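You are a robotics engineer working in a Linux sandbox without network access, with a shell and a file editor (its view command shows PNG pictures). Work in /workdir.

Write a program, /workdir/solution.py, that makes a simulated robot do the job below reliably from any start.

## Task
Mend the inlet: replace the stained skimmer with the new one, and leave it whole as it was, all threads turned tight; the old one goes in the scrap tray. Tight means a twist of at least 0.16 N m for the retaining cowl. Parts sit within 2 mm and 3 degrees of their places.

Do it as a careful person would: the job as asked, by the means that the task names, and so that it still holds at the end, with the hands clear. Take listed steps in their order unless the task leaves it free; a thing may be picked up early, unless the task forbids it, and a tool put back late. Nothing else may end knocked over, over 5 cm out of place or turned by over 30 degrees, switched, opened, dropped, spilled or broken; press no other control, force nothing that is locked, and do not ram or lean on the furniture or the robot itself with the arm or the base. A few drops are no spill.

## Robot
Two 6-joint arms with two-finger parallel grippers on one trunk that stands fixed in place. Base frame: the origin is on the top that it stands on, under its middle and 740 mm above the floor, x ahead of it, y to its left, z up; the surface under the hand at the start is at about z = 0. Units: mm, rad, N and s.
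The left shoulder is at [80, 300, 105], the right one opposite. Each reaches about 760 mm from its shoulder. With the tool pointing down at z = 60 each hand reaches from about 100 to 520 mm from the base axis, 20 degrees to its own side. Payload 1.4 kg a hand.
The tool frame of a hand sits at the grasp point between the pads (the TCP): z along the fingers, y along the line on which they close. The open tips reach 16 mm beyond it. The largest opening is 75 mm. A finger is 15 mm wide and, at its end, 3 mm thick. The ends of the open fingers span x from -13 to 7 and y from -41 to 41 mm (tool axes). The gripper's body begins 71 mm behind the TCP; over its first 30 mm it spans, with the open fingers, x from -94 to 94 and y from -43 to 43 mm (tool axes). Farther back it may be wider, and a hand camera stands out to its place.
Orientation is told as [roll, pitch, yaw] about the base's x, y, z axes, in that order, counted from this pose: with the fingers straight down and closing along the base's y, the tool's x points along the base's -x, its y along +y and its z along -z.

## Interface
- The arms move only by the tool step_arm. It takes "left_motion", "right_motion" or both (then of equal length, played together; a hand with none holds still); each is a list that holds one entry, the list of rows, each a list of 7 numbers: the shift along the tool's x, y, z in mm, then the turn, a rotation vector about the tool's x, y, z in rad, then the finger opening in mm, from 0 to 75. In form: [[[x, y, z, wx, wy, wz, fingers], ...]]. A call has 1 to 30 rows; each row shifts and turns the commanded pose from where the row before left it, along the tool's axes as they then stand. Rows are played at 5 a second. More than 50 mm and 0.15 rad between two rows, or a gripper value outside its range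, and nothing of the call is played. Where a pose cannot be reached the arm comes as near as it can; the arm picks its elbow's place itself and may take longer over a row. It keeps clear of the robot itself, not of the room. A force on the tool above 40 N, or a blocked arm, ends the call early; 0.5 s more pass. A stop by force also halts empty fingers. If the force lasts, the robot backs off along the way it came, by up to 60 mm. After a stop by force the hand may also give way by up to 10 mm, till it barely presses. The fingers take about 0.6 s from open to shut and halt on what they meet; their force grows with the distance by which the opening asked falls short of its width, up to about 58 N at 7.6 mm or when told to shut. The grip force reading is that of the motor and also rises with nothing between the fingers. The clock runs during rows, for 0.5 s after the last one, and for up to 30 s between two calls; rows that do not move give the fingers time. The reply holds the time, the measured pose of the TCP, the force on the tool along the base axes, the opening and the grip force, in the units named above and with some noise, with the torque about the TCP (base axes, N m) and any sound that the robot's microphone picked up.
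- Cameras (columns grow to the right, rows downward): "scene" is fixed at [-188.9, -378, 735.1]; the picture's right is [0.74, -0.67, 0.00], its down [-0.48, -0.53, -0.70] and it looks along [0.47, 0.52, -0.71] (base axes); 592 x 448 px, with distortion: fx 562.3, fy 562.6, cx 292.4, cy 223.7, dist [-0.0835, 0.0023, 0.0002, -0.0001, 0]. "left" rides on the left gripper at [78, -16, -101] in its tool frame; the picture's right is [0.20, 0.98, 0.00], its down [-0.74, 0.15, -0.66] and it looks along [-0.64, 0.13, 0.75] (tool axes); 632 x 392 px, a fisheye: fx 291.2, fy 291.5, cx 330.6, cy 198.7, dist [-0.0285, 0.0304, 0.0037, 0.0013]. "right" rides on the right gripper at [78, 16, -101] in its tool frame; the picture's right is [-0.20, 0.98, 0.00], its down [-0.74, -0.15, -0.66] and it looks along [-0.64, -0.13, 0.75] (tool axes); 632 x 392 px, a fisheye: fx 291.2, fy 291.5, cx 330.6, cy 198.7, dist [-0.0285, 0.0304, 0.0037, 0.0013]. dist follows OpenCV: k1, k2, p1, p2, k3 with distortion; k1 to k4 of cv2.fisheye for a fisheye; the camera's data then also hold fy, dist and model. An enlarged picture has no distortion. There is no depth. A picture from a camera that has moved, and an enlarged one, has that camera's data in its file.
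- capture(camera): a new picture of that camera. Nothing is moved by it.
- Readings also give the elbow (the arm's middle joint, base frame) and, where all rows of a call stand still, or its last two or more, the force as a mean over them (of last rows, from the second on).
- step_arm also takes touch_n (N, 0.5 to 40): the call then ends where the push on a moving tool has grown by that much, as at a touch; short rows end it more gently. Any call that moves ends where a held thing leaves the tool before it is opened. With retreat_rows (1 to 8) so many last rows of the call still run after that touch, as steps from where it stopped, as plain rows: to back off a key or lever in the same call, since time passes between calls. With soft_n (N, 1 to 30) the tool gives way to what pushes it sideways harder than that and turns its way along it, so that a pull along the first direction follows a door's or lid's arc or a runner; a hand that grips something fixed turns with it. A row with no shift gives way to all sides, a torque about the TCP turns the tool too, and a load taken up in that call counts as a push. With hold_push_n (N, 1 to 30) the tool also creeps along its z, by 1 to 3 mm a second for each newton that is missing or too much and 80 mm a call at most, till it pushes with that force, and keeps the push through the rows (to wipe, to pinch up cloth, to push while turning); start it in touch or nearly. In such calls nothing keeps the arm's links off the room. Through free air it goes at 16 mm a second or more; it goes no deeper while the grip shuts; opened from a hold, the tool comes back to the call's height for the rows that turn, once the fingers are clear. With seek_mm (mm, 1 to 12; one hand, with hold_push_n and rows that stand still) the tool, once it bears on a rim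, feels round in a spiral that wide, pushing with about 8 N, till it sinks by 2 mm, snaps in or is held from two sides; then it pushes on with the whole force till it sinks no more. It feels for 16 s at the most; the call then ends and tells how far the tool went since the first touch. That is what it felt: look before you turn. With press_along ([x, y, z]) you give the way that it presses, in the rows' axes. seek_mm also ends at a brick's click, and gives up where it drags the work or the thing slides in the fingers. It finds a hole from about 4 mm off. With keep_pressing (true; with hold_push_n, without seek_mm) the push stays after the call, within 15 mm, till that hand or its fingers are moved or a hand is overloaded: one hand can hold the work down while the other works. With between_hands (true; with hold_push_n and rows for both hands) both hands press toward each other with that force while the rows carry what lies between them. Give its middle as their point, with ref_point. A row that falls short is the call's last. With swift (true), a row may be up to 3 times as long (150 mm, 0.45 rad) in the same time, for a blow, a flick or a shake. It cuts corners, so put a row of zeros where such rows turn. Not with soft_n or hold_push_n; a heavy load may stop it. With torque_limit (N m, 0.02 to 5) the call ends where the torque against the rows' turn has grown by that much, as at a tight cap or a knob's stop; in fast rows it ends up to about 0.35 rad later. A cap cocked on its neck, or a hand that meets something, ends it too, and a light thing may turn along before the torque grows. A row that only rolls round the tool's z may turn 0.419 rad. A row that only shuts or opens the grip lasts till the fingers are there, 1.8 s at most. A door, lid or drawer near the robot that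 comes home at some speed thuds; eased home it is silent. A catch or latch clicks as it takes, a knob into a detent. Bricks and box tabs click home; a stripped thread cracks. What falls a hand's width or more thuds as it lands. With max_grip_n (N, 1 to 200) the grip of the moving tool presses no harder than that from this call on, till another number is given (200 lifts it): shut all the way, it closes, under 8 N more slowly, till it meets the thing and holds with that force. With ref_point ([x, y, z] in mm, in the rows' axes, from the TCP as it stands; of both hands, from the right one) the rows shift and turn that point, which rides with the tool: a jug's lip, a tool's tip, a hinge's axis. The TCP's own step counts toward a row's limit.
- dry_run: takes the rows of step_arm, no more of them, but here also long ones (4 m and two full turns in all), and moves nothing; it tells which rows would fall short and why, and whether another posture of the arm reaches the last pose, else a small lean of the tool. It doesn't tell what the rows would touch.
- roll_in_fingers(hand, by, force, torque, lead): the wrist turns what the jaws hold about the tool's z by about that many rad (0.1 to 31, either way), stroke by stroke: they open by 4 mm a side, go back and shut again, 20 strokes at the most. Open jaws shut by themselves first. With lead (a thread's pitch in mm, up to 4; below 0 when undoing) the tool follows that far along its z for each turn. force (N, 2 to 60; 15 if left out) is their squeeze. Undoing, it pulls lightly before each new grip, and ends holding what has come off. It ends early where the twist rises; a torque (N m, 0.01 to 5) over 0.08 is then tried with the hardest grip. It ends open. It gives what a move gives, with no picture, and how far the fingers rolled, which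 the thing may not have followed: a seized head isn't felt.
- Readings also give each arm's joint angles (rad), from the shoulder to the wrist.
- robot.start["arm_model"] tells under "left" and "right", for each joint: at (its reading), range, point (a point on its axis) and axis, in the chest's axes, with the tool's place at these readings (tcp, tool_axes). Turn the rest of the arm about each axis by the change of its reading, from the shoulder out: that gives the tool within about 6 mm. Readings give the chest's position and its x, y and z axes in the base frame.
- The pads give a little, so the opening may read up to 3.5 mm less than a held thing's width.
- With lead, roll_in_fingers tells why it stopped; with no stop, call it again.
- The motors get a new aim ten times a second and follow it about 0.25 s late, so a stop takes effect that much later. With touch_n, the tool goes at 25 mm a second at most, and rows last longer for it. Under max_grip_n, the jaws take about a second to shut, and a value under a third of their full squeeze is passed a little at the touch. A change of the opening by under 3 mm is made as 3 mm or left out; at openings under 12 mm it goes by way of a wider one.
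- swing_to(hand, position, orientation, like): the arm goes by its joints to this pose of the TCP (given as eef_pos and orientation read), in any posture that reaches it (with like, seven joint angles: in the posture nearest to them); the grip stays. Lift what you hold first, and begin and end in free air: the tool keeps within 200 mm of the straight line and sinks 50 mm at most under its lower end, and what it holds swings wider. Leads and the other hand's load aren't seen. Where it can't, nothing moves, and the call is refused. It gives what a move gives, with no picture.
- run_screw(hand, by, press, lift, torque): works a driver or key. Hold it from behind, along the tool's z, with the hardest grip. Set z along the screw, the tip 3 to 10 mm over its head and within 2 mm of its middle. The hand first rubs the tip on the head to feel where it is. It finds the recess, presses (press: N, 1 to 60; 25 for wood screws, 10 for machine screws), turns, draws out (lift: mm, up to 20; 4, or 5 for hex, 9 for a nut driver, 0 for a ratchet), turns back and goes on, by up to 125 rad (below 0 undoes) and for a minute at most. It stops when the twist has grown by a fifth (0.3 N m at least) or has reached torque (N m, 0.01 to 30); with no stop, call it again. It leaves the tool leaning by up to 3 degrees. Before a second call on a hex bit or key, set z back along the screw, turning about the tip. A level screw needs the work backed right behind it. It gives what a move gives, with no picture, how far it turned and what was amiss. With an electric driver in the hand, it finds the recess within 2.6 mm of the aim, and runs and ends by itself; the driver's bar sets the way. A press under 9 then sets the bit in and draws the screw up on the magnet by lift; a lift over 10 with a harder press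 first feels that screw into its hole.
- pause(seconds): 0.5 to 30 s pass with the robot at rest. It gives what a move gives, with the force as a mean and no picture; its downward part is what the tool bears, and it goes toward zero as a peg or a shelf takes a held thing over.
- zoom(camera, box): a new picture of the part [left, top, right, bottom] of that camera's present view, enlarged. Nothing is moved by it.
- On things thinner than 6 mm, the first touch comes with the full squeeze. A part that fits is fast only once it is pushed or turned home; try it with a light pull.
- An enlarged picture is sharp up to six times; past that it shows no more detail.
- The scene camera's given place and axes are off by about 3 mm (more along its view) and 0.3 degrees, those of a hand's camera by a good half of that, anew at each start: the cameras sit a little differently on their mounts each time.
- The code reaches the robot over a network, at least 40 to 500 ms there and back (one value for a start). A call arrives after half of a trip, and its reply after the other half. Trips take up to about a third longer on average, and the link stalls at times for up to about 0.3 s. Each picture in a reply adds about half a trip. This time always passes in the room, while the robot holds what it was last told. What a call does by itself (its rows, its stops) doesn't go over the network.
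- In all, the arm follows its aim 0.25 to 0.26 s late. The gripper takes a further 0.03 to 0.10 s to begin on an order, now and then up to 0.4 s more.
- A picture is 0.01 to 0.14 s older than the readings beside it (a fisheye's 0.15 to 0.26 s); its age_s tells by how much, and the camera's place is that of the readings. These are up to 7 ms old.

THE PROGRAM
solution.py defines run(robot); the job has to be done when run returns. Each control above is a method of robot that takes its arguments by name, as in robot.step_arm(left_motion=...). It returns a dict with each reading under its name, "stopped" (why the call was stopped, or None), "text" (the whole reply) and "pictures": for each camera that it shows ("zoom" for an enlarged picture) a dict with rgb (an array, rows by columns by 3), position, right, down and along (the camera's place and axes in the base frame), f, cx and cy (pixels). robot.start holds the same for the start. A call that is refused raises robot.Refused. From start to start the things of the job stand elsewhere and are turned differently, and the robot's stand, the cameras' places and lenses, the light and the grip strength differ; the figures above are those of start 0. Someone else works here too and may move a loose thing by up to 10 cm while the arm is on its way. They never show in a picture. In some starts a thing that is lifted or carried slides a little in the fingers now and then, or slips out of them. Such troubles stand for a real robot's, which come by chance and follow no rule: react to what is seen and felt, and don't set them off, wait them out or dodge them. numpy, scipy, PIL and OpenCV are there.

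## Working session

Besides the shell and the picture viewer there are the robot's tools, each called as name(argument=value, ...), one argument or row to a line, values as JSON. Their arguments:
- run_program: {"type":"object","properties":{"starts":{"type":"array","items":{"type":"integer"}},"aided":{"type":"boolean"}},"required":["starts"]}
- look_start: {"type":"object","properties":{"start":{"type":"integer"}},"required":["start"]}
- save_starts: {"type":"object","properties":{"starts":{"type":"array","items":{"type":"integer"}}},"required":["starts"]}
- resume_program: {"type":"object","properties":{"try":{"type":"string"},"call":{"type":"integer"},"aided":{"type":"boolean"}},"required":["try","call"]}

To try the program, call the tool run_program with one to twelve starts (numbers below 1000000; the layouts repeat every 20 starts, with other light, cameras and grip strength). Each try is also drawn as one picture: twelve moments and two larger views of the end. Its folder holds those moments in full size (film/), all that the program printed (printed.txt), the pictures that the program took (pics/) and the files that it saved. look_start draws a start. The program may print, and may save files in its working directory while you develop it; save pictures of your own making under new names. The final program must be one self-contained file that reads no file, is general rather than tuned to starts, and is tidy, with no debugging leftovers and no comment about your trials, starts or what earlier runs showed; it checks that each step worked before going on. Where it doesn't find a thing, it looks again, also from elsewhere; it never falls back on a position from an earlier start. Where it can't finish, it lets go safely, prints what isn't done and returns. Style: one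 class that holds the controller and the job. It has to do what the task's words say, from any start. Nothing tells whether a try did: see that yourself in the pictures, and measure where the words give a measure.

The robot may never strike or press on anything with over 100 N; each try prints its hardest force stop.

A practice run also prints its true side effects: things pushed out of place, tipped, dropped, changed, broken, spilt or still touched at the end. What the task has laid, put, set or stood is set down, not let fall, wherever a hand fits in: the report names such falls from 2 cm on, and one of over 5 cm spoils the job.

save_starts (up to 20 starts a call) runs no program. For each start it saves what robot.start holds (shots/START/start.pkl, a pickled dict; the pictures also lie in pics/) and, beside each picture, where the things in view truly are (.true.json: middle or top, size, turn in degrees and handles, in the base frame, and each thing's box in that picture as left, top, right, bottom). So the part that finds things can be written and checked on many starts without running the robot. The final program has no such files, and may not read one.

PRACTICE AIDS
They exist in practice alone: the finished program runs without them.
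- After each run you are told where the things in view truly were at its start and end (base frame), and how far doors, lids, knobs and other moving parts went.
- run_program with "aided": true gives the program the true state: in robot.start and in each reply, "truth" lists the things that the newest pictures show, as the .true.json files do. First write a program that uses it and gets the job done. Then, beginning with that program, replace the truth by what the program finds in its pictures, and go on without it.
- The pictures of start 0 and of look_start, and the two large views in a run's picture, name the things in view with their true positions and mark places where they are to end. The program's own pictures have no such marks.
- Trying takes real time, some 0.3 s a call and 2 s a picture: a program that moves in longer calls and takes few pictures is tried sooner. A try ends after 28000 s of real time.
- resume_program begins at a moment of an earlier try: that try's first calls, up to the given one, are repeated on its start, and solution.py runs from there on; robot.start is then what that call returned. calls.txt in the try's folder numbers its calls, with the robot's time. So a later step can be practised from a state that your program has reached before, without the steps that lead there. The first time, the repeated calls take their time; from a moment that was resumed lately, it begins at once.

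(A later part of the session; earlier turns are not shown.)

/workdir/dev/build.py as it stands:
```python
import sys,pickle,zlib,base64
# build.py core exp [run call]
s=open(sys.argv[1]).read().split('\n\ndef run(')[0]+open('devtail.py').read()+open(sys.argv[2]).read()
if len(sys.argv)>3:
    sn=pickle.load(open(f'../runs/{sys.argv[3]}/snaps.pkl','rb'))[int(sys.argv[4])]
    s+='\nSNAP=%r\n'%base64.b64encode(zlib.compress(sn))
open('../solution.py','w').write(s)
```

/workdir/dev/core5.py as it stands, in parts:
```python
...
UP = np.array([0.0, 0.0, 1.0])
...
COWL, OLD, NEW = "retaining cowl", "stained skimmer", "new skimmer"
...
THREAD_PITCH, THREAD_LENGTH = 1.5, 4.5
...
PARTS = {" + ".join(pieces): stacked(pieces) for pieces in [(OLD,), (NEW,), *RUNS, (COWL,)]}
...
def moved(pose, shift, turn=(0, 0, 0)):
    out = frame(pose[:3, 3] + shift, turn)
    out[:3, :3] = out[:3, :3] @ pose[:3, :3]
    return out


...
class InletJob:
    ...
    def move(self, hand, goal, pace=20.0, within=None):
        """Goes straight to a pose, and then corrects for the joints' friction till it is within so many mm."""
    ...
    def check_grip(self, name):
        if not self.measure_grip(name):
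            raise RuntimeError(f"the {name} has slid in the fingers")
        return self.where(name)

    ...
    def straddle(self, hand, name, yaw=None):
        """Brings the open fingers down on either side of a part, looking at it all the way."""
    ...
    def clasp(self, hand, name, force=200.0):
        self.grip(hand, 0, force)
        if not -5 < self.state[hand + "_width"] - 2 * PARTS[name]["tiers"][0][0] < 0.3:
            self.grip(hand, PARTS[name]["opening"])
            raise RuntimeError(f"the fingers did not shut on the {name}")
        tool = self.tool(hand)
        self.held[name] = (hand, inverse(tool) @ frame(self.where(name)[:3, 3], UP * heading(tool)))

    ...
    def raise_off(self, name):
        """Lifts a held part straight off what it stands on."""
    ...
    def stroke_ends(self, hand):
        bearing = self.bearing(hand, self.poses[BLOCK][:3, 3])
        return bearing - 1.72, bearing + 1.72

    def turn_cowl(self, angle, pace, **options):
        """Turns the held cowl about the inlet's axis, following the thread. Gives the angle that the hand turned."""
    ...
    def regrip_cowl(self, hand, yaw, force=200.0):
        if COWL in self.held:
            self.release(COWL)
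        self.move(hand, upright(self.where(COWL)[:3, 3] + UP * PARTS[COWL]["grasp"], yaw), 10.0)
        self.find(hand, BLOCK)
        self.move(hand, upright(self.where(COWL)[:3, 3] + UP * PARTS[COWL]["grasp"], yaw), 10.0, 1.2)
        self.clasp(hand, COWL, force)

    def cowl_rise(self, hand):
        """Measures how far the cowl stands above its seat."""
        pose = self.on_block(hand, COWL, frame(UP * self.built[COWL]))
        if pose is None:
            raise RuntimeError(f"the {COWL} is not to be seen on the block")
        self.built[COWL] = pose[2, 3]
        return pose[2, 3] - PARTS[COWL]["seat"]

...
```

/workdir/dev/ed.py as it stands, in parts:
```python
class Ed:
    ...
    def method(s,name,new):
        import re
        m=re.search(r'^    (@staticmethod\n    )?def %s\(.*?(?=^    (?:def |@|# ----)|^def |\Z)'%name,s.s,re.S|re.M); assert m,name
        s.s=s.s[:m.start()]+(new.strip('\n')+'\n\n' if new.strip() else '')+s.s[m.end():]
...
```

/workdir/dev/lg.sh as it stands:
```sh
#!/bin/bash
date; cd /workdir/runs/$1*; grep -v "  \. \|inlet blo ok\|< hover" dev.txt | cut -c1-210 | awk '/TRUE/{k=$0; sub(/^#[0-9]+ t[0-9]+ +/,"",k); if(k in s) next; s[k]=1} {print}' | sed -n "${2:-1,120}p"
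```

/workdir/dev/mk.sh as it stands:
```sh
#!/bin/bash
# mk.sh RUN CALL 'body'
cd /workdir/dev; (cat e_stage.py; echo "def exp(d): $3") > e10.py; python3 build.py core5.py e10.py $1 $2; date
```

```bash
cd /workdir/dev; grep -v "turn_cowl\|TRUE new\|TRUE gas" ../runs/030_start67/dev.txt | cut -c1-200
```

```text
#112 t250   . 3 rows touch_n=13.1 l [293.   -9.8  63.9] [  -0.2   -0.1 -151.2] F [1.2, -2.3, -0.5] -0.01 w 53.1 53.5 q1.13
#112 t250 > cowl_rise left
#113 t250   fit inlet blo ok 0.99/86 [292.9 -10.    0.4] d [ 0.1 -0.5  0.3] tilt 0.0 yaw 1.5 true [290.0, -10.0] 0.0 0 -90.0
#114 t250   fit retaining ok 0.94/82 [292.3 -10.5  41. ] d [-0.5 -0.5  0. ] tilt 0.4 yaw 1.5 true [290.0, -10.0] 41.0 0 3.0
#114 t250 < cowl_rise 4.532122217378678
#114 t250    TRUE retaining cowl [290.0, -10.0, 69.0] tilt 0
#115 t253   . 4 rows touch_n=13.1 l [293.5  -9.9  65.3] [  -0.3   -0.1 -151.2] F [-0.4, 1.0, -1.3] -0.02 w 53.1 54.3 q1.14
#115 t253 > cowl_rise left
#116 t253   fit inlet blo ok 0.98/85 [293.   -9.5   0.4] d [ 0.2  0.5 -0. ] tilt 0.1 yaw 1.6 true [290.0, -10.0] 0.0 0 -90.0
#117 t253   fit retaining ok 0.94/81 [292.8 -10.5  42.4] d [-0.3 -1.1  1.4] tilt 0.4 yaw 1.6 true [290.0, -11.0] 42.0 0 3.0
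#117 t253 < cowl_rise 5.957942146873421
#117 t253    TRUE retaining cowl [290.0, -11.0, 71.0] tilt 0
#118 t256   . 4 rows touch_n=13.1 l [292.8  -9.4  66.4] [  -0.3   -0.1 -151.2] F [0.4, -0.9, -1.2] 0.04 w 53.1 53.6 q1.14
#118 t256 > cowl_rise left
#119 t256   fit inlet blo ok 0.98/85 [292.8  -9.6   0.7] d [-0.2 -0.1  0.3] tilt 0.0 yaw 1.6 true [290.0, -10.0] 0.0 0 -90.0
#120 t256   fit retaining ok 0.97/85 [292.1 -10.   43.5] d [-0.7 -0.4  0.8] tilt 0.4 yaw 1.6 true [290.0, -10.0] 43.0 0 3.0
#120 t256 < cowl_rise 6.760804168424265
#120 t256    TRUE retaining cowl [290.0, -10.0, 72.0] tilt 0
#121 t259   . 4 rows touch_n=13.1 l [293.9  -9.1  68.4] [  -0.2   -0.1 -151.2] F [-1.0, 0.3, -1.4] 0.0 w 53.1 53.6 q1.15
#121 t259 > cowl_rise left
#122 t259   fit inlet blo ok 0.98/85 [293.6  -8.9   0.5] d [ 0.8  0.7 -0.2] tilt 0.0 yaw 1.8 true [290.0, -10.0] 0.0 0 -90.0
#123 t259   fit retaining ok 0.97/85 [293.2  -9.8  45.5] d [-0.5 -0.9  2.3] tilt 0.5 yaw 1.8 true [290.0, -10.0] 45.0 0 3.0
#123 t259 < cowl_rise 9.016972409525401
#123 t259    TRUE retaining cowl [290.0, -10.0, 74.0] tilt 0
#124 t262   . 4 rows touch_n=13.1 l [292.1 -10.2  70.3] [  -0.4   -0.  -151.7] F [-1.1, 0.8, -2.0] 0.01 w 53.1 53.6 q1.16
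#124 t262 > cowl_rise left
#125 t262   fit inlet blo ok 0.99/86 [292.7  -9.6   0.4] d [-1.  -0.7 -0.1] tilt 0.0 yaw 1.6 true [290.0, -10.0] 0.0 0 -90.0
#126 t262   fit retaining ok 0.97/85 [291.4 -10.8  47.4] d [-1.3 -1.2  2. ] tilt 0.3 yaw 1.6 true [289.0, -11.0] 47.0 0 3.0
#126 t262 < cowl_rise 10.96837208533291
#126 t262    TRUE retaining cowl [289.0, -11.0, 76.0] tilt 0
#127 t265   . 4 rows touch_n=13.1 l [292.5  -9.5  71.4] [  -0.5   -0.  -151.6] F [0.3, 0.6, -0.7] 0.0 w 53.1 54.2 q1.16
#127 t265 > cowl_rise left
#128 t265   fit inlet blo ok 0.98/85 [293.2  -9.1   0.7] d [0.5 0.5 0.3] tilt 0.0 yaw 1.7 true [290.0, -10.0] 0.0 0 -90.0
#129 t265   fit retaining ok 0.97/83 [291.7 -10.1  48.5] d [-1.5 -1.   0.8] tilt 0.3 yaw 1.7 true [289.0, -11.0] 48.0 0 3.0
#129 t265 < cowl_rise 11.800632389569856
#129 t265    TRUE retaining cowl [289.0, -11.0, 77.0] tilt 0
#130 t265 real 49 cpu 5
```

```bash
cd /workdir/runs; for r in 028_* 020_*; do echo -n "$r: "; awk '/> unscrew_cowl/{u=1} /> raise_off/{if(u==1){u=2}} u==1&&/< cowl_rise/{printf "%.2f ",$NF}' $r/dev.txt; echo -n " | T: "; awk '/> unscrew_cowl/{u=1} /> raise_off/{if(u==1){u=2}} u==1&&/\. 2[0-9] rows  l/{for(i=1;i<=NF;i++) if($i=="w") printf "%s ",$(i-1)}' $r/dev.txt; echo; done
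```

```text
028_start60: -0.11 0.66 1.49 2.39 3.22 6.93  | T: 0.06 -0.05 -0.01 -0.05 0.0 -0.03 0.03 -0.04 -0.03 -0.02 0.02 0.01 
028_start61: -0.06 0.76 1.69 2.45 3.22 7.67  | T: -0.01 0.05 0.0 -0.02 0.0 -0.02 -0.01 -0.05 -0.02 0.01 -0.01 0.0 
028_start62: 0.03 0.80 1.61 2.49 3.28 8.19  | T: 0.02 -0.05 0.02 -0.01 0.02 -0.04 0.0 -0.03 0.02 -0.04 0.0 0.0 
028_start63: -0.05 0.71 1.58 2.40 3.13 8.11  | T: 0.0 -0.03 -0.01 -0.05 0.02 -0.07 0.01 -0.02 0.01 -0.02 0.05 0.0 
028_start64: -0.06 0.72 1.59 2.44 3.23 7.02  | T: -0.01 0.02 -0.02 0.01 0.0 -0.08 0.02 -0.03 -0.02 0.0 0.01 0.01 
028_start65: -0.01 0.81 1.58 2.39 3.19 7.41  | T: 0.01 -0.03 0.01 -0.03 0.03 -0.04 0.0 -0.03 -0.05 -0.02 -0.04 0.0 
028_start66: -0.13 0.82 1.61 2.42 3.17 7.07  | T: 0.04 -0.03 0.0 -0.05 0.01 -0.04 0.01 -0.01 0.01 0.01 0.0 0.0 
028_start67: 0.05 0.82 1.65 2.52 3.30 6.60  | T: 0.01 -0.04 -0.01 -0.04 -0.01 -0.03 0.02 0.09 0.03 -0.09 0.01 -0.01 0.03 -0.02 0.0 0.03 0.01 -0.02 0.01 -0.01 
028_start68: 0.02 0.83 1.58 2.51 3.29 7.16  | T: 0.0 0.01 0.01 0.0 0.03 -0.06 0.01 -0.04 -0.01 -0.01 0.0 0.0 
028_start69: 0.04 0.70 1.57 2.40 3.17 7.12  | T: 0.01 -0.01 0.06 -0.01 -0.02 0.0 0.0 -0.08 -0.01 0.01 0.01 0.01 
028_start70: 0.03 0.80 1.60 2.44 3.24 7.65  | T: 0.01 -0.04 0.0 0.01 0.02 -0.06 -0.03 0.01 -0.02 0.0 0.02 0.04 
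028_start71: -0.04 0.75 1.69 2.41 3.23 8.46  | T: 0.01 -0.01 0.01 -0.06 0.05 -0.07 0.01 0.0 0.0 -0.02 -0.01 0.01 
020_start22: -0.02 0.78 1.56 2.38 3.19 8.19  | T: -0.02 -0.02 -0.02 -0.02 0.0 -0.03 0.01 -0.08 -0.03 -0.01 0.0 -0.02 
020_start31: 0.02 0.68 1.58 2.41 3.18 7.95  | T: 0.01 -0.01 0.01 -0.02 0.0 -0.06 -0.02 -0.01 0.03 0.01 0.0 0.01 
020_start34: -0.06 0.77 1.57 2.43 3.20 8.14  | T: 0.0 -0.07 0.04 -0.03 -0.02 0.0 0.04 -0.04 -0.01 -0.01 0.01 0.0 
020_start40: 0.05 0.75 1.53 2.40 3.22 8.10  | T: -0.02 0.01 0.09 -0.08 0.0 -0.03 0.03 -0.01 0.02 0.0 0.02 0.01 
020_start41: 0.04 0.77 1.69 2.47 3.19 7.99  | T: 0.02 -0.04 0.05 -0.02 -0.03 -0.07 0.01 0.03 0.04 0.02 -0.03 0.01 
020_start42: 0.04 0.88 1.66 2.38 3.18 9.39  | T: -0.04 -0.04 0.0 -0.03 0.01 -0.02 -0.01 -0.04 0.03 0.0 0.0 0.01 
020_start45: 0.00 0.81 1.58 2.44 3.14 7.20  | T: -0.01 -0.02 0.02 0.0 -0.01 0.0 0.02 -0.03 0.0 -0.05 0.03 -0.02 
020_start46: -0.09 0.77 1.59 2.43 3.18 8.46  | T: -0.03 -0.02 0.0 -0.04 0.01 -0.01 -0.03 0.02 -0.02 -0.02 0.01 -0.01 
020_start53: -0.03 0.73 1.57 2.40 3.26 6.89  | T: 0.03 -0.04 0.0 -0.04 -0.01 0.0 -0.01 -0.01 -0.01 0.03 0.02 0.0 
020_start57: -0.09 0.71 1.53 2.44 3.16 7.41  | T: 0.02 -0.01 -0.03 -0.04 -0.01 -0.04 0.01 -0.03 0.03 -0.05 -0.04 -0.01 
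020_start58: -0.04 0.74 1.58 2.40 3.18 9.46  | T: 0.01 -0.05 0.03 0.04 0.05 -0.03 0.01 -0.01 0.0 -0.01 0.07 -0.01 
020_start59: -0.10 0.77 1.59 2.41 3.21 7.36  | T: 0.01 -0.02 0.0 -0.04 0.02 -0.05 0.04 -0.06 0.0 -0.01 0.01 -0.03 
```

```bash
cd /workdir/dev; cat ed.py; cp core5.py core5_c.py; cat > p5.py <<'E'
from ed import Ed
with Ed() as rep:
    rep.method('unscrew_cowl','''    def cowl_is_free(self, hand):
        """Tells whether the thread has run out and the held cowl follows a light lift."""
        if self.cowl_rise(hand) < THREAD_LENGTH - 0.9:
            return False
        tool = self.tool(hand)
        self.move(hand, moved(tool, 4 * UP), 0.8, 1.2)
        if self.cowl_rise(hand) > THREAD_LENGTH + 1.5:
            return True
        self.move(hand, tool, 0.8, 1.0)
        return False

    def unscrew_cowl(self, hand):
        self.straddle(hand, COWL, self.stroke_ends(hand)[0])
        self.clasp(hand, COWL)
        for number in range(12):
            if self.cowl_is_free(hand):
                del self.built[COWL]
                self.check_grip(COWL)
                self.raise_off(COWL)
                return
            start, end = self.stroke_ends(hand)
            if number:
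                self.regrip_cowl(hand, start)
            loosened = self.built[COWL] > PARTS[COWL]["seat"] + THREAD_PITCH
            self.turn_cowl(end - start, 0.13, torque_limit=0.35 if loosened else 1.5)
        raise RuntimeError(f"the {COWL} does not come off")
''')
    rep("        self.unscrewed = 0.0\n","")
E
python3 p5.py; grep -n "unscrewed" core5.py; ./mk.sh 028_start67 98 '
    d.lose(COWL); finish(d,[d.remove_cowl])'
```

```text
class Ed:
    def __init__(s,f='/workdir/dev/core5.py'): s.f=f; s.s=open(f).read()
    def __call__(s,a,b):
        assert s.s.count(a)==1,(s.s.count(a),a); s.s=s.s.replace(a,b)
    def method(s,name,new):
        import re
        m=re.search(r'^    (@staticmethod\n    )?def %s\(.*?(?=^    (?:def |@|# ----)|^def |\Z)'%name,s.s,re.S|re.M); assert m,name
        s.s=s.s[:m.start()]+(new.strip('\n')+'\n\n' if new.strip() else '')+s.s[m.end():]
    def func(s,name,new):
        import re
        m=re.search(r'^def %s\(.*?(?=^(?:def |class |# ----))'%name,s.s,re.S|re.M); assert m,name
        s.s=s.s[:m.start()]+(new.strip('\n')+'\n\n\n' if new.strip() else '')+s.s[m.end():]
    def __enter__(s): return s
    def __exit__(s,t,*a):
        if t is None: compile(s.s,s.f,'exec'); open(s.f,'w').write(s.s)
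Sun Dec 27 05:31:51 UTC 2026
```

resume_program(
  try="028_start67",
  call=98,
)

```text
start 67: the program crashed; ended at 220 s after 0 calls; force stops 0; side effects: none; picture: runs/031_start67/film.png
truly, at the start (base frame, mm): new skimmer middle [246.0, 123.0, 15.0], turned -180.0 degrees; gas cone middle [290.0, -10.0, 95.0], turned -90.0 degrees; retaining cowl middle [290.0, -10.0, 64.0], turned -90.0 degrees; scrap tray top [305.0, -195.0, 4.0], turned -98.0 degrees; yellow duster middle [408.0, 396.0, 17.0], its own corners [[301.0, 466.0, 1.0], [304.0, 364.0, 1.0], [497.0, 387.0, 1.0], [448.0, 505.0, 1.0]], 33% lying open; scrap tray middle [305.0, -195.0, 8.0], turned -98.0 degrees; spares tray middle [237.0, 165.0, 8.0], turned -70.0 degrees; ion inlet leaflet middle [543.0, -39.0, 133.0], turned -80.0 degrees; inlet block middle [290.0, -10.0, 24.0], turned -90.0 degrees
truly, at the end (base frame, mm): new skimmer middle [246.0, 123.0, 15.0], turned -180.0 degrees; gas cone middle [290.0, -10.0, 95.0], turned -90.0 degrees; retaining cowl middle [290.0, -10.0, 69.0], turned 3.0 degrees; scrap tray top [305.0, -195.0, 4.0], turned -98.0 degrees; inlet block middle [290.0, -10.0, 24.0], turned -90.0 degrees; scrap tray middle [305.0, -195.0, 8.0], turned -98.0 degrees; spares tray middle [237.0, 165.0, 8.0], turned -70.0 degrees; ion inlet leaflet middle [543.0, -39.0, 133.0], turned -80.0 degrees; yellow duster middle [408.0, 396.0, 17.0], its own corners [[301.0, 466.0, 1.0], [304.0, 364.0, 1.0], [497.0, 387.0, 1.0], [448.0, 505.0, 1.0]], 33% lying open
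Traceback (most recent call last):
  File "solution.py", line 1726, in run
    try: exp(d)
         ~~~^^^
  File "solution.py", line 1749, in exp
    d.lose(COWL); finish(d,[d.remove_cowl])
    ~~~~~~^^^^^^
  File "solution.py", line 1718, in f
    try: r=getattr(InletJob,n)(s,*a,**k)
           ~~~~~~~~~~~~~~~~~~~^^^^^^^^^^
  File "solution.py", line 620, in lose
    self.astray.update(dict.fromkeys(PARTS[name]["pieces"], self.where(name)[:3, 3]))
                                                            ~~~~~~~~~~^^^^^^
  File "solution.py", line 613, in where
    return self.poses[name]
           ~~~~~~~~~~^^^^^^
KeyError: 'retaining cowl'
```

```bash
cd /workdir/dev; ./lg.sh 031 1,60
```

```text
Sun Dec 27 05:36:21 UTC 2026
#98 t220 > lose retaining cowl
#98 t220 !! lose KeyError('retaining cowl')
#98 t220 real 230 cpu 1
```

```bash
cd /workdir/dev; ./mk.sh 028_start67 98 '
    finish(d,[d.remove_cowl])'
```

```text
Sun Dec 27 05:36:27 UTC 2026
```

resume_program(
  try="028_start67",
  call=98,
)

```text
start 67: the program ran to its end; ended at 296 s after 40 calls; force stops 0; side effects: none; picture: runs/032_start67/film.png
truly, at the start (base frame, mm): new skimmer middle [246.0, 123.0, 15.0], turned -180.0 degrees; gas cone middle [290.0, -10.0, 95.0], turned -90.0 degrees; retaining cowl middle [290.0, -10.0, 64.0], turned -90.0 degrees; scrap tray top [305.0, -195.0, 4.0], turned -98.0 degrees; yellow duster middle [408.0, 396.0, 17.0], its own corners [[301.0, 466.0, 1.0], [304.0, 364.0, 1.0], [497.0, 387.0, 1.0], [448.0, 505.0, 1.0]], 33% lying open; scrap tray middle [305.0, -195.0, 8.0], turned -98.0 degrees; spares tray middle [237.0, 165.0, 8.0], turned -70.0 degrees; ion inlet leaflet middle [543.0, -39.0, 133.0], turned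 -80.0 degrees; inlet block middle [290.0, -10.0, 24.0], turned -90.0 degrees
truly, at the end (base frame, mm): new skimmer middle [246.0, 123.0, 15.0], turned -180.0 degrees; white spacer ring middle [290.0, -10.0, 60.0], turned -90.0 degrees; sampling cone middle [290.0, -10.0, 73.0], turned -90.0 degrees; beige insulator ring middle [290.0, -10.0, 78.0], turned -90.0 degrees; gas cone middle [290.0, -10.0, 95.0], turned -90.0 degrees; retaining cowl middle [169.0, 19.0, 29.0], turned 6.0 degrees; stained skimmer middle [290.0, -10.0, 55.0], turned -90.0 degrees; scrap tray top [305.0, -195.0, 4.0], turned -98.0 degrees; scrap tray middle [305.0, -195.0, 8.0], turned -98.0 degrees; spares tray middle [237.0, 165.0, 8.0], turned -70.0 degrees; yellow duster middle [408.0, 396.0, 17.0], its own corners [[301.0, 466.0, 1.0], [304.0, 364.0, 1.0], [497.0, 387.0, 1.0], [448.0, 505.0, 1.0]], 33% lying open; inlet block middle [290.0, -10.0, 24.0], turned -90.0 degrees; ion inlet leaflet middle [543.0, -39.0, 133.0], turned -80.0 degrees
```

```bash
cd /workdir/dev; ./lg.sh 032 1,60; cd ../runs; for r in 018_* 019_* 020_* 028_*; do grep -H "!! SLIP\|!! .*slid" $r/dev.txt | awk -F'[:]' '{print $1,$2}' | cut -c1-130 | awk '!s[$2]++'; done | head -60
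```

```text
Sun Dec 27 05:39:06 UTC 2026
#98 t220 > recover
#98 t220 > seek
#98 t220 > hover left [292.7   -7.57 117.45] 0.0
#101 t222   scan retaining 0.81 [[296.0, -9.0, 32.0], [461.0, -43.0, 0.0], [240.0, 93.0, 0.0], [270.0, 101.0, 4.0]]
#101 t222   suspects retaining cowl [[293.0, -10.0, 66.0], [282.0, -10.0, 66.0]]
#103 t222   fit retaining ok 0.75/83 [294.3  -9.   38.5] d [-0.2  0.1  0.7] tilt 0.2 yaw 0.0
#103 t222   FOUND retaining reta [294.0, -9.0, 67.0] t0 az0 built
#103 t222   clues retaining cowl []
#103 t222 > check_inlet
#103 t222 < check_inlet True
#103 t222 > unscrew_cowl left
#103 t222 > straddle left retaining cowl -2.64
#111 t250 > cowl_rise left
#113 t250   fit retaining ok 0.93/80 [293.1  -9.5  39.8] d [-0.5 -0.5 -0.9] tilt 0.3 yaw 1.8
#113 t250 < cowl_rise 3.6145438586523966
#114 t254 > cowl_rise left
#116 t254   fit retaining ok 0.97/83 [293.9 -10.1  43.5] d [ 0.1 -1.5  3.5] tilt 0.5 yaw 1.8
#116 t254 < cowl_rise 7.141881050476506
#117 t254   fit retaining ok 0.98/85 [293.9 -10.1  43.5] d [-0.7 -0.8 -0.8] tilt 0.5 yaw -151.2
#117 t254 > raise_off retaining cowl
#120 t259   fit retaining ok 0.97/84 [293.6 -10.8  49.5] d [-0. -0. -0.] tilt 0.2 yaw -151.5
#122 t262   fit retaining ok 0.97/83 [294.3 -10.1  71.3] d [-0.  0.  0.] tilt 0.1 yaw -151.0
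#124 t266   fit retaining ok 0.98/85 [293.3 -11.   94.4] d [-0.1 -0.1 -0. ] tilt 0.1 yaw -151.3
#127 t270   fit retaining ok 0.93/81 [293.5  -9.6 115.9] d [0.2 0.1 0.1] tilt 0.2 yaw -151.2
#127 t270 > free_place retaining cowl
#127 t270 < free_place [170.81  13.65   0.  ]
#127 t270 > set_down retaining cowl [170.81  13.65   0.  ]
#130 t277   fit retaining ok 0.98/84 [171.2  13.2  12.5] d [-0.1 -0.  -0.1] tilt 0.2 yaw -149.0
#135 t285   fit retaining ok 0.95/98 [170.6  14.5   2. ] d [-0.2  0.8  2. ] tilt 0.8 yaw -149.1
#136 t289 > let_go
#138 t296 real 112 cpu 18
020_start45/dev.txt #250 t419 !! seat RuntimeError('the retaining cowl has slid in the fingers')
020_start46/dev.txt #217 t389 !! seat RuntimeError('the stack of rings and cones has slid in the fingers')
020_start53/dev.txt #141 t264 !! SLIP RuntimeError('the stained skimmer slipped out of the fingers')
020_start57/dev.txt #246 t452 !! SLIP RuntimeError('the retaining cowl slipped out of the fingers')
028_start64/dev.txt #182 t315 !! SLIP RuntimeError('the new skimmer slipped out of the fingers')
028_start64/dev.txt #227 t402 !! SLIP RuntimeError('the new skimmer slipped out of the fingers')
028_start67/dev.txt #98 t220 !! SLIP RuntimeError('the retaining cowl slipped out of the fingers')
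028_start67/dev.txt #112 t252 !! SLIP RuntimeError('the retaining cowl slipped out of the fingers')
028_start67/dev.txt #124 t275 !! SLIP RuntimeError('the retaining cowl slipped out of the fingers')
028_start67/dev.txt #138 t300 !! SLIP RuntimeError('the retaining cowl slipped out of the fingers')
028_start67/dev.txt #149 t322 !! SLIP RuntimeError('the retaining cowl slipped out of the fingers')
028_start67/dev.txt #160 t343 !! SLIP RuntimeError('the retaining cowl slipped out of the fingers')
028_start67/dev.txt #173 t366 !! SLIP RuntimeError('the retaining cowl slipped out of the fingers')
```

```bash
cd /workdir/dev; cat > p5.py <<'E'
from ed import Ed
with Ed() as rep:
    rep('''        if self.cowl_rise(hand) < THREAD_LENGTH - 0.9:
            return False
''','''        if max(self.built[COWL] - PARTS[COWL]["seat"], self.cowl_rise(hand)) < THREAD_LENGTH - 0.9:
            return False
''')
E
python3 p5.py; cat full.py; python3 build.py core5.py full.py
```

```text
def exp(d): d.mend()
```

run_program(
  starts=[72,73,74,75,76,77,78,79,80,81,82,83],
)

```text
start 72: the program ran to its end; ended at 594 s after 357 calls; force stops 0; side effects: none; picture: runs/033_start72/film.png
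truly, at the start (base frame, mm): new skimmer middle [283.0, 171.0, 15.0], turned 65.0 degrees; gas cone middle [290.0, 40.0, 95.0], turned -90.0 degrees; retaining cowl middle [290.0, 40.0, 64.0], turned -90.0 degrees; scrap tray top [230.0, -141.0, 4.0], turned -125.0 degrees; spares tray middle [261.0, 195.0, 8.0], turned -118.0 degrees; yellow duster middle [408.0, 446.0, 17.0], its own corners [[301.0, 516.0, 1.0], [304.0, 414.0, 1.0], [497.0, 437.0, 1.0], [448.0, 555.0, 1.0]], 33% lying open; scrap tray middle [230.0, -141.0, 8.0], turned -125.0 degrees; inlet block middle [290.0, 40.0, 24.0], turned -90.0 degrees; ion inlet leaflet middle [488.0, 53.0, 133.0], turned -86.0 degrees
truly, at the end (base frame, mm): new skimmer middle [290.0, 40.0, 55.0], turned 63.0 degrees; gas cone middle [290.0, 40.0, 95.0], turned -102.0 degrees; retaining cowl middle [290.0, 40.0, 64.0], turned 72.0 degrees; stained skimmer middle [229.0, -142.0, 15.0], turned -91.0 degrees; scrap tray top [230.0, -141.0, 4.0], turned -125.0 degrees; spares tray middle [261.0, 195.0, 8.0], turned -118.0 degrees; scrap tray middle [230.0, -141.0, 8.0], turned -125.0 degrees; yellow duster middle [408.0, 446.0, 17.0], its own corners [[301.0, 516.0, 1.0], [304.0, 414.0, 1.0], [497.0, 437.0, 1.0], [448.0, 555.0, 1.0]], 33% lying open; inlet block middle [290.0, 40.0, 24.0], turned -90.0 degrees; ion inlet leaflet middle [488.0, 53.0, 133.0], turned -86.0 degrees
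The inlet is mended.

start 73: the program ran to its end; ended at 579 s after 339 calls; force stops 0; side effects: none; picture: runs/033_start73/film.png
truly, at the start (base frame, mm): new skimmer middle [220.0, 289.0, 15.0], turned 95.0 degrees; gas cone middle [240.0, 40.0, 95.0], turned -90.0 degrees; retaining cowl middle [240.0, 40.0, 64.0], turned -90.0 degrees; scrap tray top [246.0, -101.0, 4.0], turned -98.0 degrees; ion inlet leaflet middle [482.0, 60.0, 133.0], turned -89.0 degrees; spares tray middle [208.0, 255.0, 8.0], turned -98.0 degrees; inlet block middle [240.0, 40.0, 24.0], turned -90.0 degrees; yellow duster middle [358.0, 446.0, 17.0], its own corners [[251.0, 516.0, 1.0], [254.0, 414.0, 1.0], [447.0, 437.0, 1.0], [398.0, 555.0, 1.0]], 33% lying open; scrap tray middle [246.0, -101.0, 8.0], turned -98.0 degrees
truly, at the end (base frame, mm): new skimmer middle [240.0, 40.0, 55.0], turned 99.0 degrees; gas cone middle [240.0, 40.0, 95.0], turned -115.0 degrees; retaining cowl middle [240.0, 40.0, 64.0], turned 59.0 degrees; stained skimmer middle [246.0, -101.0, 15.0], turned -91.0 degrees; scrap tray top [246.0, -101.0, 4.0], turned -98.0 degrees; spares tray middle [208.0, 255.0, 8.0], turned -98.0 degrees; scrap tray middle [246.0, -101.0, 8.0], turned -98.0 degrees; yellow duster middle [358.0, 446.0, 17.0], its own corners [[251.0, 516.0, 1.0], [254.0, 414.0, 1.0], [447.0, 437.0, 1.0], [398.0, 555.0, 1.0]], 33% lying open; inlet block middle [240.0, 40.0, 24.0], turned -90.0 degrees; ion inlet leaflet middle [482.0, 60.0, 133.0], turned -89.0 degrees
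The inlet is mended.

start 74: the program ran to its end; ended at 718 s after 358 calls; force stops 0; side effects: none; picture: runs/033_start74/film.png
truly, at the start (base frame, mm): new skimmer middle [258.0, 157.0, 15.0], turned -95.0 degrees; gas cone middle [290.0, -10.0, 95.0], turned -90.0 degrees; retaining cowl middle [290.0, -10.0, 64.0], turned -90.0 degrees; scrap tray top [280.0, -193.0, 4.0], turned -98.0 degrees; yellow duster middle [408.0, 396.0, 17.0], its own corners [[301.0, 466.0, 1.0], [304.0, 364.0, 1.0], [497.0, 387.0, 1.0], [448.0, 505.0, 1.0]], 33% lying open; scrap tray middle [280.0, -193.0, 8.0], turned -98.0 degrees; spares tray middle [258.0, 157.0, 8.0], turned -95.0 degrees; inlet block middle [290.0, -10.0, 24.0], turned -90.0 degrees; ion inlet leaflet middle [515.0, -55.0, 133.0], turned -103.0 degrees
truly, at the end (base frame, mm): new skimmer middle [290.0, -10.0, 55.0], turned -94.0 degrees; gas cone middle [289.0, -11.0, 95.0], turned -94.0 degrees; retaining cowl middle [290.0, -10.0, 64.0], turned 9.0 degrees; stained skimmer middle [280.0, -193.0, 15.0], turned -94.0 degrees; scrap tray top [280.0, -193.0, 4.0], turned -98.0 degrees; scrap tray middle [280.0, -193.0, 8.0], turned -98.0 degrees; spares tray middle [258.0, 157.0, 8.0], turned -95.0 degrees; yellow duster middle [408.0, 396.0, 17.0], its own corners [[301.0, 466.0, 1.0], [304.0, 364.0, 1.0], [497.0, 387.0, 1.0], [448.0, 505.0, 1.0]], 33% lying open; inlet block middle [290.0, -10.0, 24.0], turned -90.0 degrees; ion inlet leaflet middle [515.0, -55.0, 133.0], turned -103.0 degrees
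The inlet is mended.

start 75: the program ran to its end; ended at 642 s after 356 calls; force stops 0; side effects: none; picture: runs/033_start75/film.png
truly, at the start (base frame, mm): new skimmer middle [239.0, 143.0, 15.0], turned -105.0 degrees; gas cone middle [290.0, -10.0, 95.0], turned -90.0 degrees; retaining cowl middle [290.0, -10.0, 64.0], turned -90.0 degrees; scrap tray top [284.0, -156.0, 4.0], turned -99.0 degrees; yellow duster middle [408.0, 396.0, 17.0], its own corners [[301.0, 466.0, 1.0], [304.0, 364.0, 1.0], [497.0, 387.0, 1.0], [448.0, 505.0, 1.0]], 33% lying open; scrap tray middle [284.0, -156.0, 8.0], turned -99.0 degrees; spares tray middle [246.0, 169.0, 8.0], turned -94.0 degrees; ion inlet leaflet middle [489.0, 21.0, 133.0], turned -85.0 degrees; inlet block middle [290.0, -10.0, 24.0], turned -90.0 degrees
truly, at the end (base frame, mm): new skimmer middle [290.0, -10.0, 55.0], turned -114.0 degrees; gas cone middle [289.0, -10.0, 95.0], turned -93.0 degrees; retaining cowl middle [290.0, -10.0, 64.0], turned 9.0 degrees; stained skimmer middle [283.0, -157.0, 15.0], turned -85.0 degrees; scrap tray top [284.0, -156.0, 4.0], turned -99.0 degrees; spares tray middle [246.0, 169.0, 8.0], turned -94.0 degrees; scrap tray middle [284.0, -156.0, 8.0], turned -99.0 degrees; yellow duster middle [408.0, 396.0, 17.0], its own corners [[301.0, 466.0, 1.0], [304.0, 364.0, 1.0], [497.0, 387.0, 1.0], [448.0, 505.0, 1.0]], 33% lying open; inlet block middle [290.0, -10.0, 24.0], turned -90.0 degrees; ion inlet leaflet middle [489.0, 21.0, 133.0], turned -85.0 degrees
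The inlet is mended.

start 76: the program ran to its end; ended at 651 s after 366 calls; force stops 0; side effects: none; picture: runs/033_start76/film.png
truly, at the start (base frame, mm): new skimmer middle [260.0, 216.0, 15.0], turned 175.0 degrees; gas cone middle [290.0, -10.0, 95.0], turned -90.0 degrees; retaining cowl middle [290.0, -10.0, 64.0], turned -90.0 degrees; scrap tray top [310.0, -151.0, 4.0], turned -99.0 degrees; yellow duster middle [408.0, 396.0, 17.0], its own corners [[301.0, 466.0, 1.0], [304.0, 364.0, 1.0], [497.0, 387.0, 1.0], [448.0, 505.0, 1.0]], 33% lying open; scrap tray middle [310.0, -151.0, 8.0], turned -99.0 degrees; spares tray middle [266.0, 179.0, 8.0], turned -57.0 degrees; ion inlet leaflet middle [546.0, 67.0, 133.0], turned -82.0 degrees; inlet block middle [290.0, -10.0, 24.0], turned -90.0 degrees
truly, at the end (base frame, mm): new skimmer middle [290.0, -10.0, 55.0], turned 170.0 degrees; gas cone middle [289.0, -10.0, 95.0], turned -93.0 degrees; retaining cowl middle [290.0, -10.0, 64.0], turned 88.0 degrees; stained skimmer middle [309.0, -152.0, 15.0], turned -90.0 degrees; scrap tray top [310.0, -151.0, 4.0], turned -99.0 degrees; spares tray middle [266.0, 179.0, 8.0], turned -57.0 degrees; scrap tray middle [310.0, -151.0, 8.0], turned -99.0 degrees; yellow duster middle [408.0, 396.0, 17.0], its own corners [[301.0, 466.0, 1.0], [304.0, 364.0, 1.0], [497.0, 387.0, 1.0], [448.0, 505.0, 1.0]], 33% lying open; inlet block middle [290.0, -10.0, 24.0], turned -90.0 degrees; ion inlet leaflet middle [546.0, 67.0, 133.0], turned -82.0 degrees
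The inlet is mended.

start 77: the program ran to its end; ended at 640 s after 363 calls; force stops 0; side effects: none; picture: runs/033_start77/film.png
truly, at the start (base frame, mm): new skimmer middle [301.0, 250.0, 15.0], turned 26.0 degrees; gas cone middle [290.0, 90.0, 95.0], turned -90.0 degrees; retaining cowl middle [290.0, 90.0, 64.0], turned -90.0 degrees; scrap tray top [251.0, -82.0, 4.0], turned -74.0 degrees; spares tray middle [293.0, 272.0, 8.0], turned -89.0 degrees; yellow duster middle [408.0, 496.0, 17.0], its own corners [[301.0, 566.0, 1.0], [304.0, 464.0, 1.0], [497.0, 487.0, 1.0], [448.0, 605.0, 1.0]], 33% lying open; inlet block middle [290.0, 90.0, 24.0], turned -90.0 degrees; scrap tray middle [251.0, -82.0, 8.0], turned -74.0 degrees; ion inlet leaflet middle [488.0, -7.0, 133.0], turned -87.0 degrees
truly, at the end (base frame, mm): new skimmer middle [290.0, 90.0, 55.0], turned -5.0 degrees; gas cone middle [289.0, 90.0, 95.0], turned -121.0 degrees; retaining cowl middle [290.0, 90.0, 64.0], turned 9.0 degrees; stained skimmer middle [250.0, -83.0, 15.0], turned -61.0 degrees; scrap tray top [251.0, -82.0, 4.0], turned -74.0 degrees; spares tray middle [293.0, 272.0, 8.0], turned -89.0 degrees; inlet block middle [290.0, 90.0, 24.0], turned -90.0 degrees; scrap tray middle [251.0, -82.0, 8.0], turned -74.0 degrees; yellow duster middle [408.0, 496.0, 17.0], its own corners [[301.0, 566.0, 1.0], [304.0, 464.0, 1.0], [497.0, 487.0, 1.0], [448.0, 605.0, 1.0]], 33% lying open; ion inlet leaflet middle [488.0, -7.0, 133.0], turned -87.0 degrees
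The inlet is mended.

start 78: the program ran to its end; ended at 711 s after 368 calls; force stops 0; side effects: none; picture: runs/033_start78/film.png
truly, at the start (base frame, mm): new skimmer middle [343.0, 176.0, 15.0], turned 178.0 degrees; gas cone middle [290.0, -10.0, 95.0], turned -90.0 degrees; retaining cowl middle [290.0, -10.0, 64.0], turned -90.0 degrees; scrap tray top [244.0, -170.0, 4.0], turned -117.0 degrees; yellow duster middle [408.0, 396.0, 17.0], its own corners [[301.0, 466.0, 1.0], [304.0, 364.0, 1.0], [497.0, 387.0, 1.0], [448.0, 505.0, 1.0]], 33% lying open; spares tray middle [328.0, 196.0, 8.0], turned -113.0 degrees; ion inlet leaflet middle [487.0, -128.0, 133.0], turned -87.0 degrees; scrap tray middle [244.0, -170.0, 8.0], turned -117.0 degrees; inlet block middle [290.0, -10.0, 24.0], turned -90.0 degrees
truly, at the end (base frame, mm): new skimmer middle [290.0, -10.0, 55.0], turned 175.0 degrees; gas cone middle [289.0, -10.0, 95.0], turned -94.0 degrees; retaining cowl middle [290.0, -10.0, 64.0], turned 30.0 degrees; stained skimmer middle [243.0, -171.0, 15.0], turned -90.0 degrees; scrap tray top [244.0, -170.0, 4.0], turned -117.0 degrees; spares tray middle [326.0, 193.0, 8.0], turned -113.0 degrees; scrap tray middle [244.0, -170.0, 8.0], turned -117.0 degrees; yellow duster middle [408.0, 396.0, 17.0], its own corners [[301.0, 466.0, 1.0], [304.0, 364.0, 1.0], [497.0, 387.0, 1.0], [448.0, 505.0, 1.0]], 33% lying open; ion inlet leaflet middle [487.0, -128.0, 133.0], turned -87.0 degrees; inlet block middle [290.0, -10.0, 24.0], turned -90.0 degrees
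The inlet is mended.

start 79: the program ran to its end; ended at 609 s after 374 calls; force stops 0; side effects: none; picture: runs/033_start79/film.png
truly, at the start (base frame, mm): new skimmer middle [255.0, 152.0, 15.0], turned -25.0 degrees; gas cone middle [290.0, -10.0, 95.0], turned -90.0 degrees; retaining cowl middle [290.0, -10.0, 64.0], turned -90.0 degrees; scrap tray top [237.0, -157.0, 4.0], turned -115.0 degrees; yellow duster middle [408.0, 396.0, 17.0], its own corners [[301.0, 466.0, 1.0], [304.0, 364.0, 1.0], [497.0, 387.0, 1.0], [448.0, 505.0, 1.0]], 33% lying open; scrap tray middle [237.0, -157.0, 8.0], turned -115.0 degrees; spares tray middle [274.0, 133.0, 8.0], turned -99.0 degrees; ion inlet leaflet middle [500.0, -107.0, 133.0], turned -99.0 degrees; inlet block middle [290.0, -10.0, 24.0], turned -90.0 degrees
truly, at the end (base frame, mm): new skimmer middle [290.0, -10.0, 55.0], turned -26.0 degrees; gas cone middle [290.0, -9.0, 95.0], turned -83.0 degrees; retaining cowl middle [290.0, -10.0, 64.0], turned 30.0 degrees; stained skimmer middle [236.0, -158.0, 15.0], turned -89.0 degrees; scrap tray top [237.0, -157.0, 4.0], turned -115.0 degrees; scrap tray middle [237.0, -157.0, 8.0], turned -115.0 degrees; spares tray middle [274.0, 133.0, 8.0], turned -99.0 degrees; yellow duster middle [408.0, 396.0, 17.0], its own corners [[301.0, 466.0, 1.0], [304.0, 364.0, 1.0], [497.0, 387.0, 1.0], [448.0, 505.0, 1.0]], 33% lying open; ion inlet leaflet middle [500.0, -107.0, 133.0], turned -99.0 degrees; inlet block middle [290.0, -10.0, 24.0], turned -90.0 degrees
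The inlet is mended.

start 80: the program ran to its end; ended at 617 s after 359 calls; force stops 0; side effects: none; picture: runs/033_start80/film.png
truly, at the start (base frame, mm): new skimmer middle [265.0, 184.0, 15.0], turned -12.0 degrees; gas cone middle [290.0, -10.0, 95.0], turned -90.0 degrees; retaining cowl middle [290.0, -10.0, 64.0], turned -90.0 degrees; scrap tray top [274.0, -166.0, 4.0], turned -98.0 degrees; yellow duster middle [408.0, 396.0, 17.0], its own corners [[301.0, 466.0, 1.0], [304.0, 364.0, 1.0], [497.0, 387.0, 1.0], [448.0, 505.0, 1.0]], 33% lying open; scrap tray middle [274.0, -166.0, 8.0], turned -98.0 degrees; spares tray middle [260.0, 166.0, 8.0], turned -81.0 degrees; ion inlet leaflet middle [533.0, -14.0, 133.0], turned -107.0 degrees; inlet block middle [290.0, -10.0, 24.0], turned -90.0 degrees
truly, at the end (base frame, mm): new skimmer middle [290.0, -10.0, 55.0], turned -14.0 degrees; gas cone middle [289.0, -10.0, 95.0], turned -84.0 degrees; retaining cowl middle [290.0, -10.0, 64.0], turned 10.0 degrees; stained skimmer middle [273.0, -169.0, 15.0], turned -92.0 degrees; scrap tray top [274.0, -168.0, 4.0], turned -98.0 degrees; spares tray middle [260.0, 166.0, 8.0], turned -81.0 degrees; scrap tray middle [274.0, -168.0, 8.0], turned -98.0 degrees; yellow duster middle [408.0, 396.0, 17.0], its own corners [[301.0, 466.0, 1.0], [304.0, 364.0, 1.0], [497.0, 387.0, 1.0], [448.0, 505.0, 1.0]], 33% lying open; inlet block middle [290.0, -10.0, 24.0], turned -90.0 degrees; ion inlet leaflet middle [533.0, -14.0, 133.0], turned -107.0 degrees
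The inlet is mended.

start 81: the program ran to its end; ended at 758 s after 370 calls; force stops 0; side effects: none; picture: runs/033_start81/film.png
truly, at the start (base frame, mm): new skimmer middle [249.0, 165.0, 15.0], turned 153.0 degrees; gas cone middle [290.0, -10.0, 95.0], turned -90.0 degrees; retaining cowl middle [290.0, -10.0, 64.0], turned -90.0 degrees; scrap tray top [304.0, -200.0, 4.0], turned -113.0 degrees; yellow duster middle [408.0, 396.0, 17.0], its own corners [[301.0, 466.0, 1.0], [304.0, 364.0, 1.0], [497.0, 387.0, 1.0], [448.0, 505.0, 1.0]], 33% lying open; scrap tray middle [304.0, -200.0, 8.0], turned -113.0 degrees; spares tray middle [260.0, 198.0, 8.0], turned -77.0 degrees; ion inlet leaflet middle [542.0, -98.0, 133.0], turned -76.0 degrees; inlet block middle [290.0, -10.0, 24.0], turned -90.0 degrees
truly, at the end (base frame, mm): new skimmer middle [290.0, -10.0, 55.0], turned 126.0 degrees; gas cone middle [289.0, -10.0, 95.0], turned -113.0 degrees; retaining cowl middle [290.0, -10.0, 64.0], turned 31.0 degrees; stained skimmer middle [302.0, -201.0, 15.0], turned -88.0 degrees; scrap tray top [304.0, -200.0, 4.0], turned -113.0 degrees; scrap tray middle [304.0, -200.0, 8.0], turned -113.0 degrees; spares tray middle [260.0, 198.0, 8.0], turned -77.0 degrees; yellow duster middle [408.0, 396.0, 17.0], its own corners [[301.0, 466.0, 1.0], [304.0, 364.0, 1.0], [497.0, 387.0, 1.0], [448.0, 505.0, 1.0]], 33% lying open; inlet block middle [290.0, -10.0, 24.0], turned -90.0 degrees; ion inlet leaflet middle [542.0, -98.0, 133.0], turned -76.0 degrees
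The inlet is mended.

start 82: the program ran to its end; ended at 3264 s after 1384 calls; force stops 0; side effects: none; picture: runs/033_start82/film.png
truly, at the start (base frame, mm): new skimmer middle [275.0, 227.0, 15.0], turned -120.0 degrees; gas cone middle [290.0, -10.0, 95.0], turned -90.0 degrees; retaining cowl middle [290.0, -10.0, 64.0], turned -90.0 degrees; scrap tray top [260.0, -213.0, 4.0], turned -113.0 degrees; yellow duster middle [408.0, 396.0, 17.0], its own corners [[301.0, 466.0, 1.0], [304.0, 364.0, 1.0], [497.0, 387.0, 1.0], [448.0, 505.0, 1.0]], 33% lying open; scrap tray middle [260.0, -213.0, 8.0], turned -113.0 degrees; spares tray middle [274.0, 188.0, 8.0], turned -111.0 degrees; ion inlet leaflet middle [507.0, -18.0, 133.0], turned -79.0 degrees; inlet block middle [290.0, -10.0, 24.0], turned -90.0 degrees
truly, at the end (base frame, mm): 
Trying again: the retaining cowl has slid in the fingers.
Trying again: the insulator ring slipped out of the fingers.
Stopped: the spacer ring and the gas cone cannot be got at. Not done: take the cowl off; take the rings and cones off; put the stained skimmer in the scrap tray; fit the new skimmer; fit the rings and cones; screw the cowl on tight.

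start 83: the program ran to its end; ended at 612 s after 368 calls; force stops 0; side effects: none; picture: runs/033_start83/film.png
truly, at the start (base frame, mm): new skimmer middle [242.0, 199.0, 15.0], turned 100.0 degrees; gas cone middle [290.0, -10.0, 95.0], turned -90.0 degrees; retaining cowl middle [290.0, -10.0, 64.0], turned -90.0 degrees; scrap tray top [271.0, -170.0, 4.0], turned -67.0 degrees; yellow duster middle [408.0, 396.0, 17.0], its own corners [[301.0, 466.0, 1.0], [304.0, 364.0, 1.0], [497.0, 387.0, 1.0], [448.0, 505.0, 1.0]], 33% lying open; ion inlet leaflet middle [480.0, -74.0, 133.0], turned -89.0 degrees; scrap tray middle [271.0, -170.0, 8.0], turned -67.0 degrees; spares tray middle [245.0, 180.0, 8.0], turned -82.0 degrees; inlet block middle [290.0, -10.0, 24.0], turned -90.0 degrees
truly, at the end (base frame, mm): new skimmer middle [290.0, -10.0, 55.0], turned 99.0 degrees; gas cone middle [290.0, -10.0, 95.0], turned -93.0 degrees; retaining cowl middle [290.0, -10.0, 64.0], turned 58.0 degrees; stained skimmer middle [272.0, -170.0, 15.0], turned -89.0 degrees; scrap tray top [271.0, -170.0, 4.0], turned -67.0 degrees; spares tray middle [245.0, 180.0, 8.0], turned -82.0 degrees; scrap tray middle [271.0, -170.0, 8.0], turned -67.0 degrees; yellow duster middle [408.0, 396.0, 17.0], its own corners [[301.0, 466.0, 1.0], [304.0, 364.0, 1.0], [497.0, 387.0, 1.0], [448.0, 505.0, 1.0]], 33% lying open; ion inlet leaflet middle [480.0, -74.0, 133.0], turned -89.0 degrees; inlet block middle [290.0, -10.0, 24.0], turned -90.0 degrees
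The inlet is mended.
```

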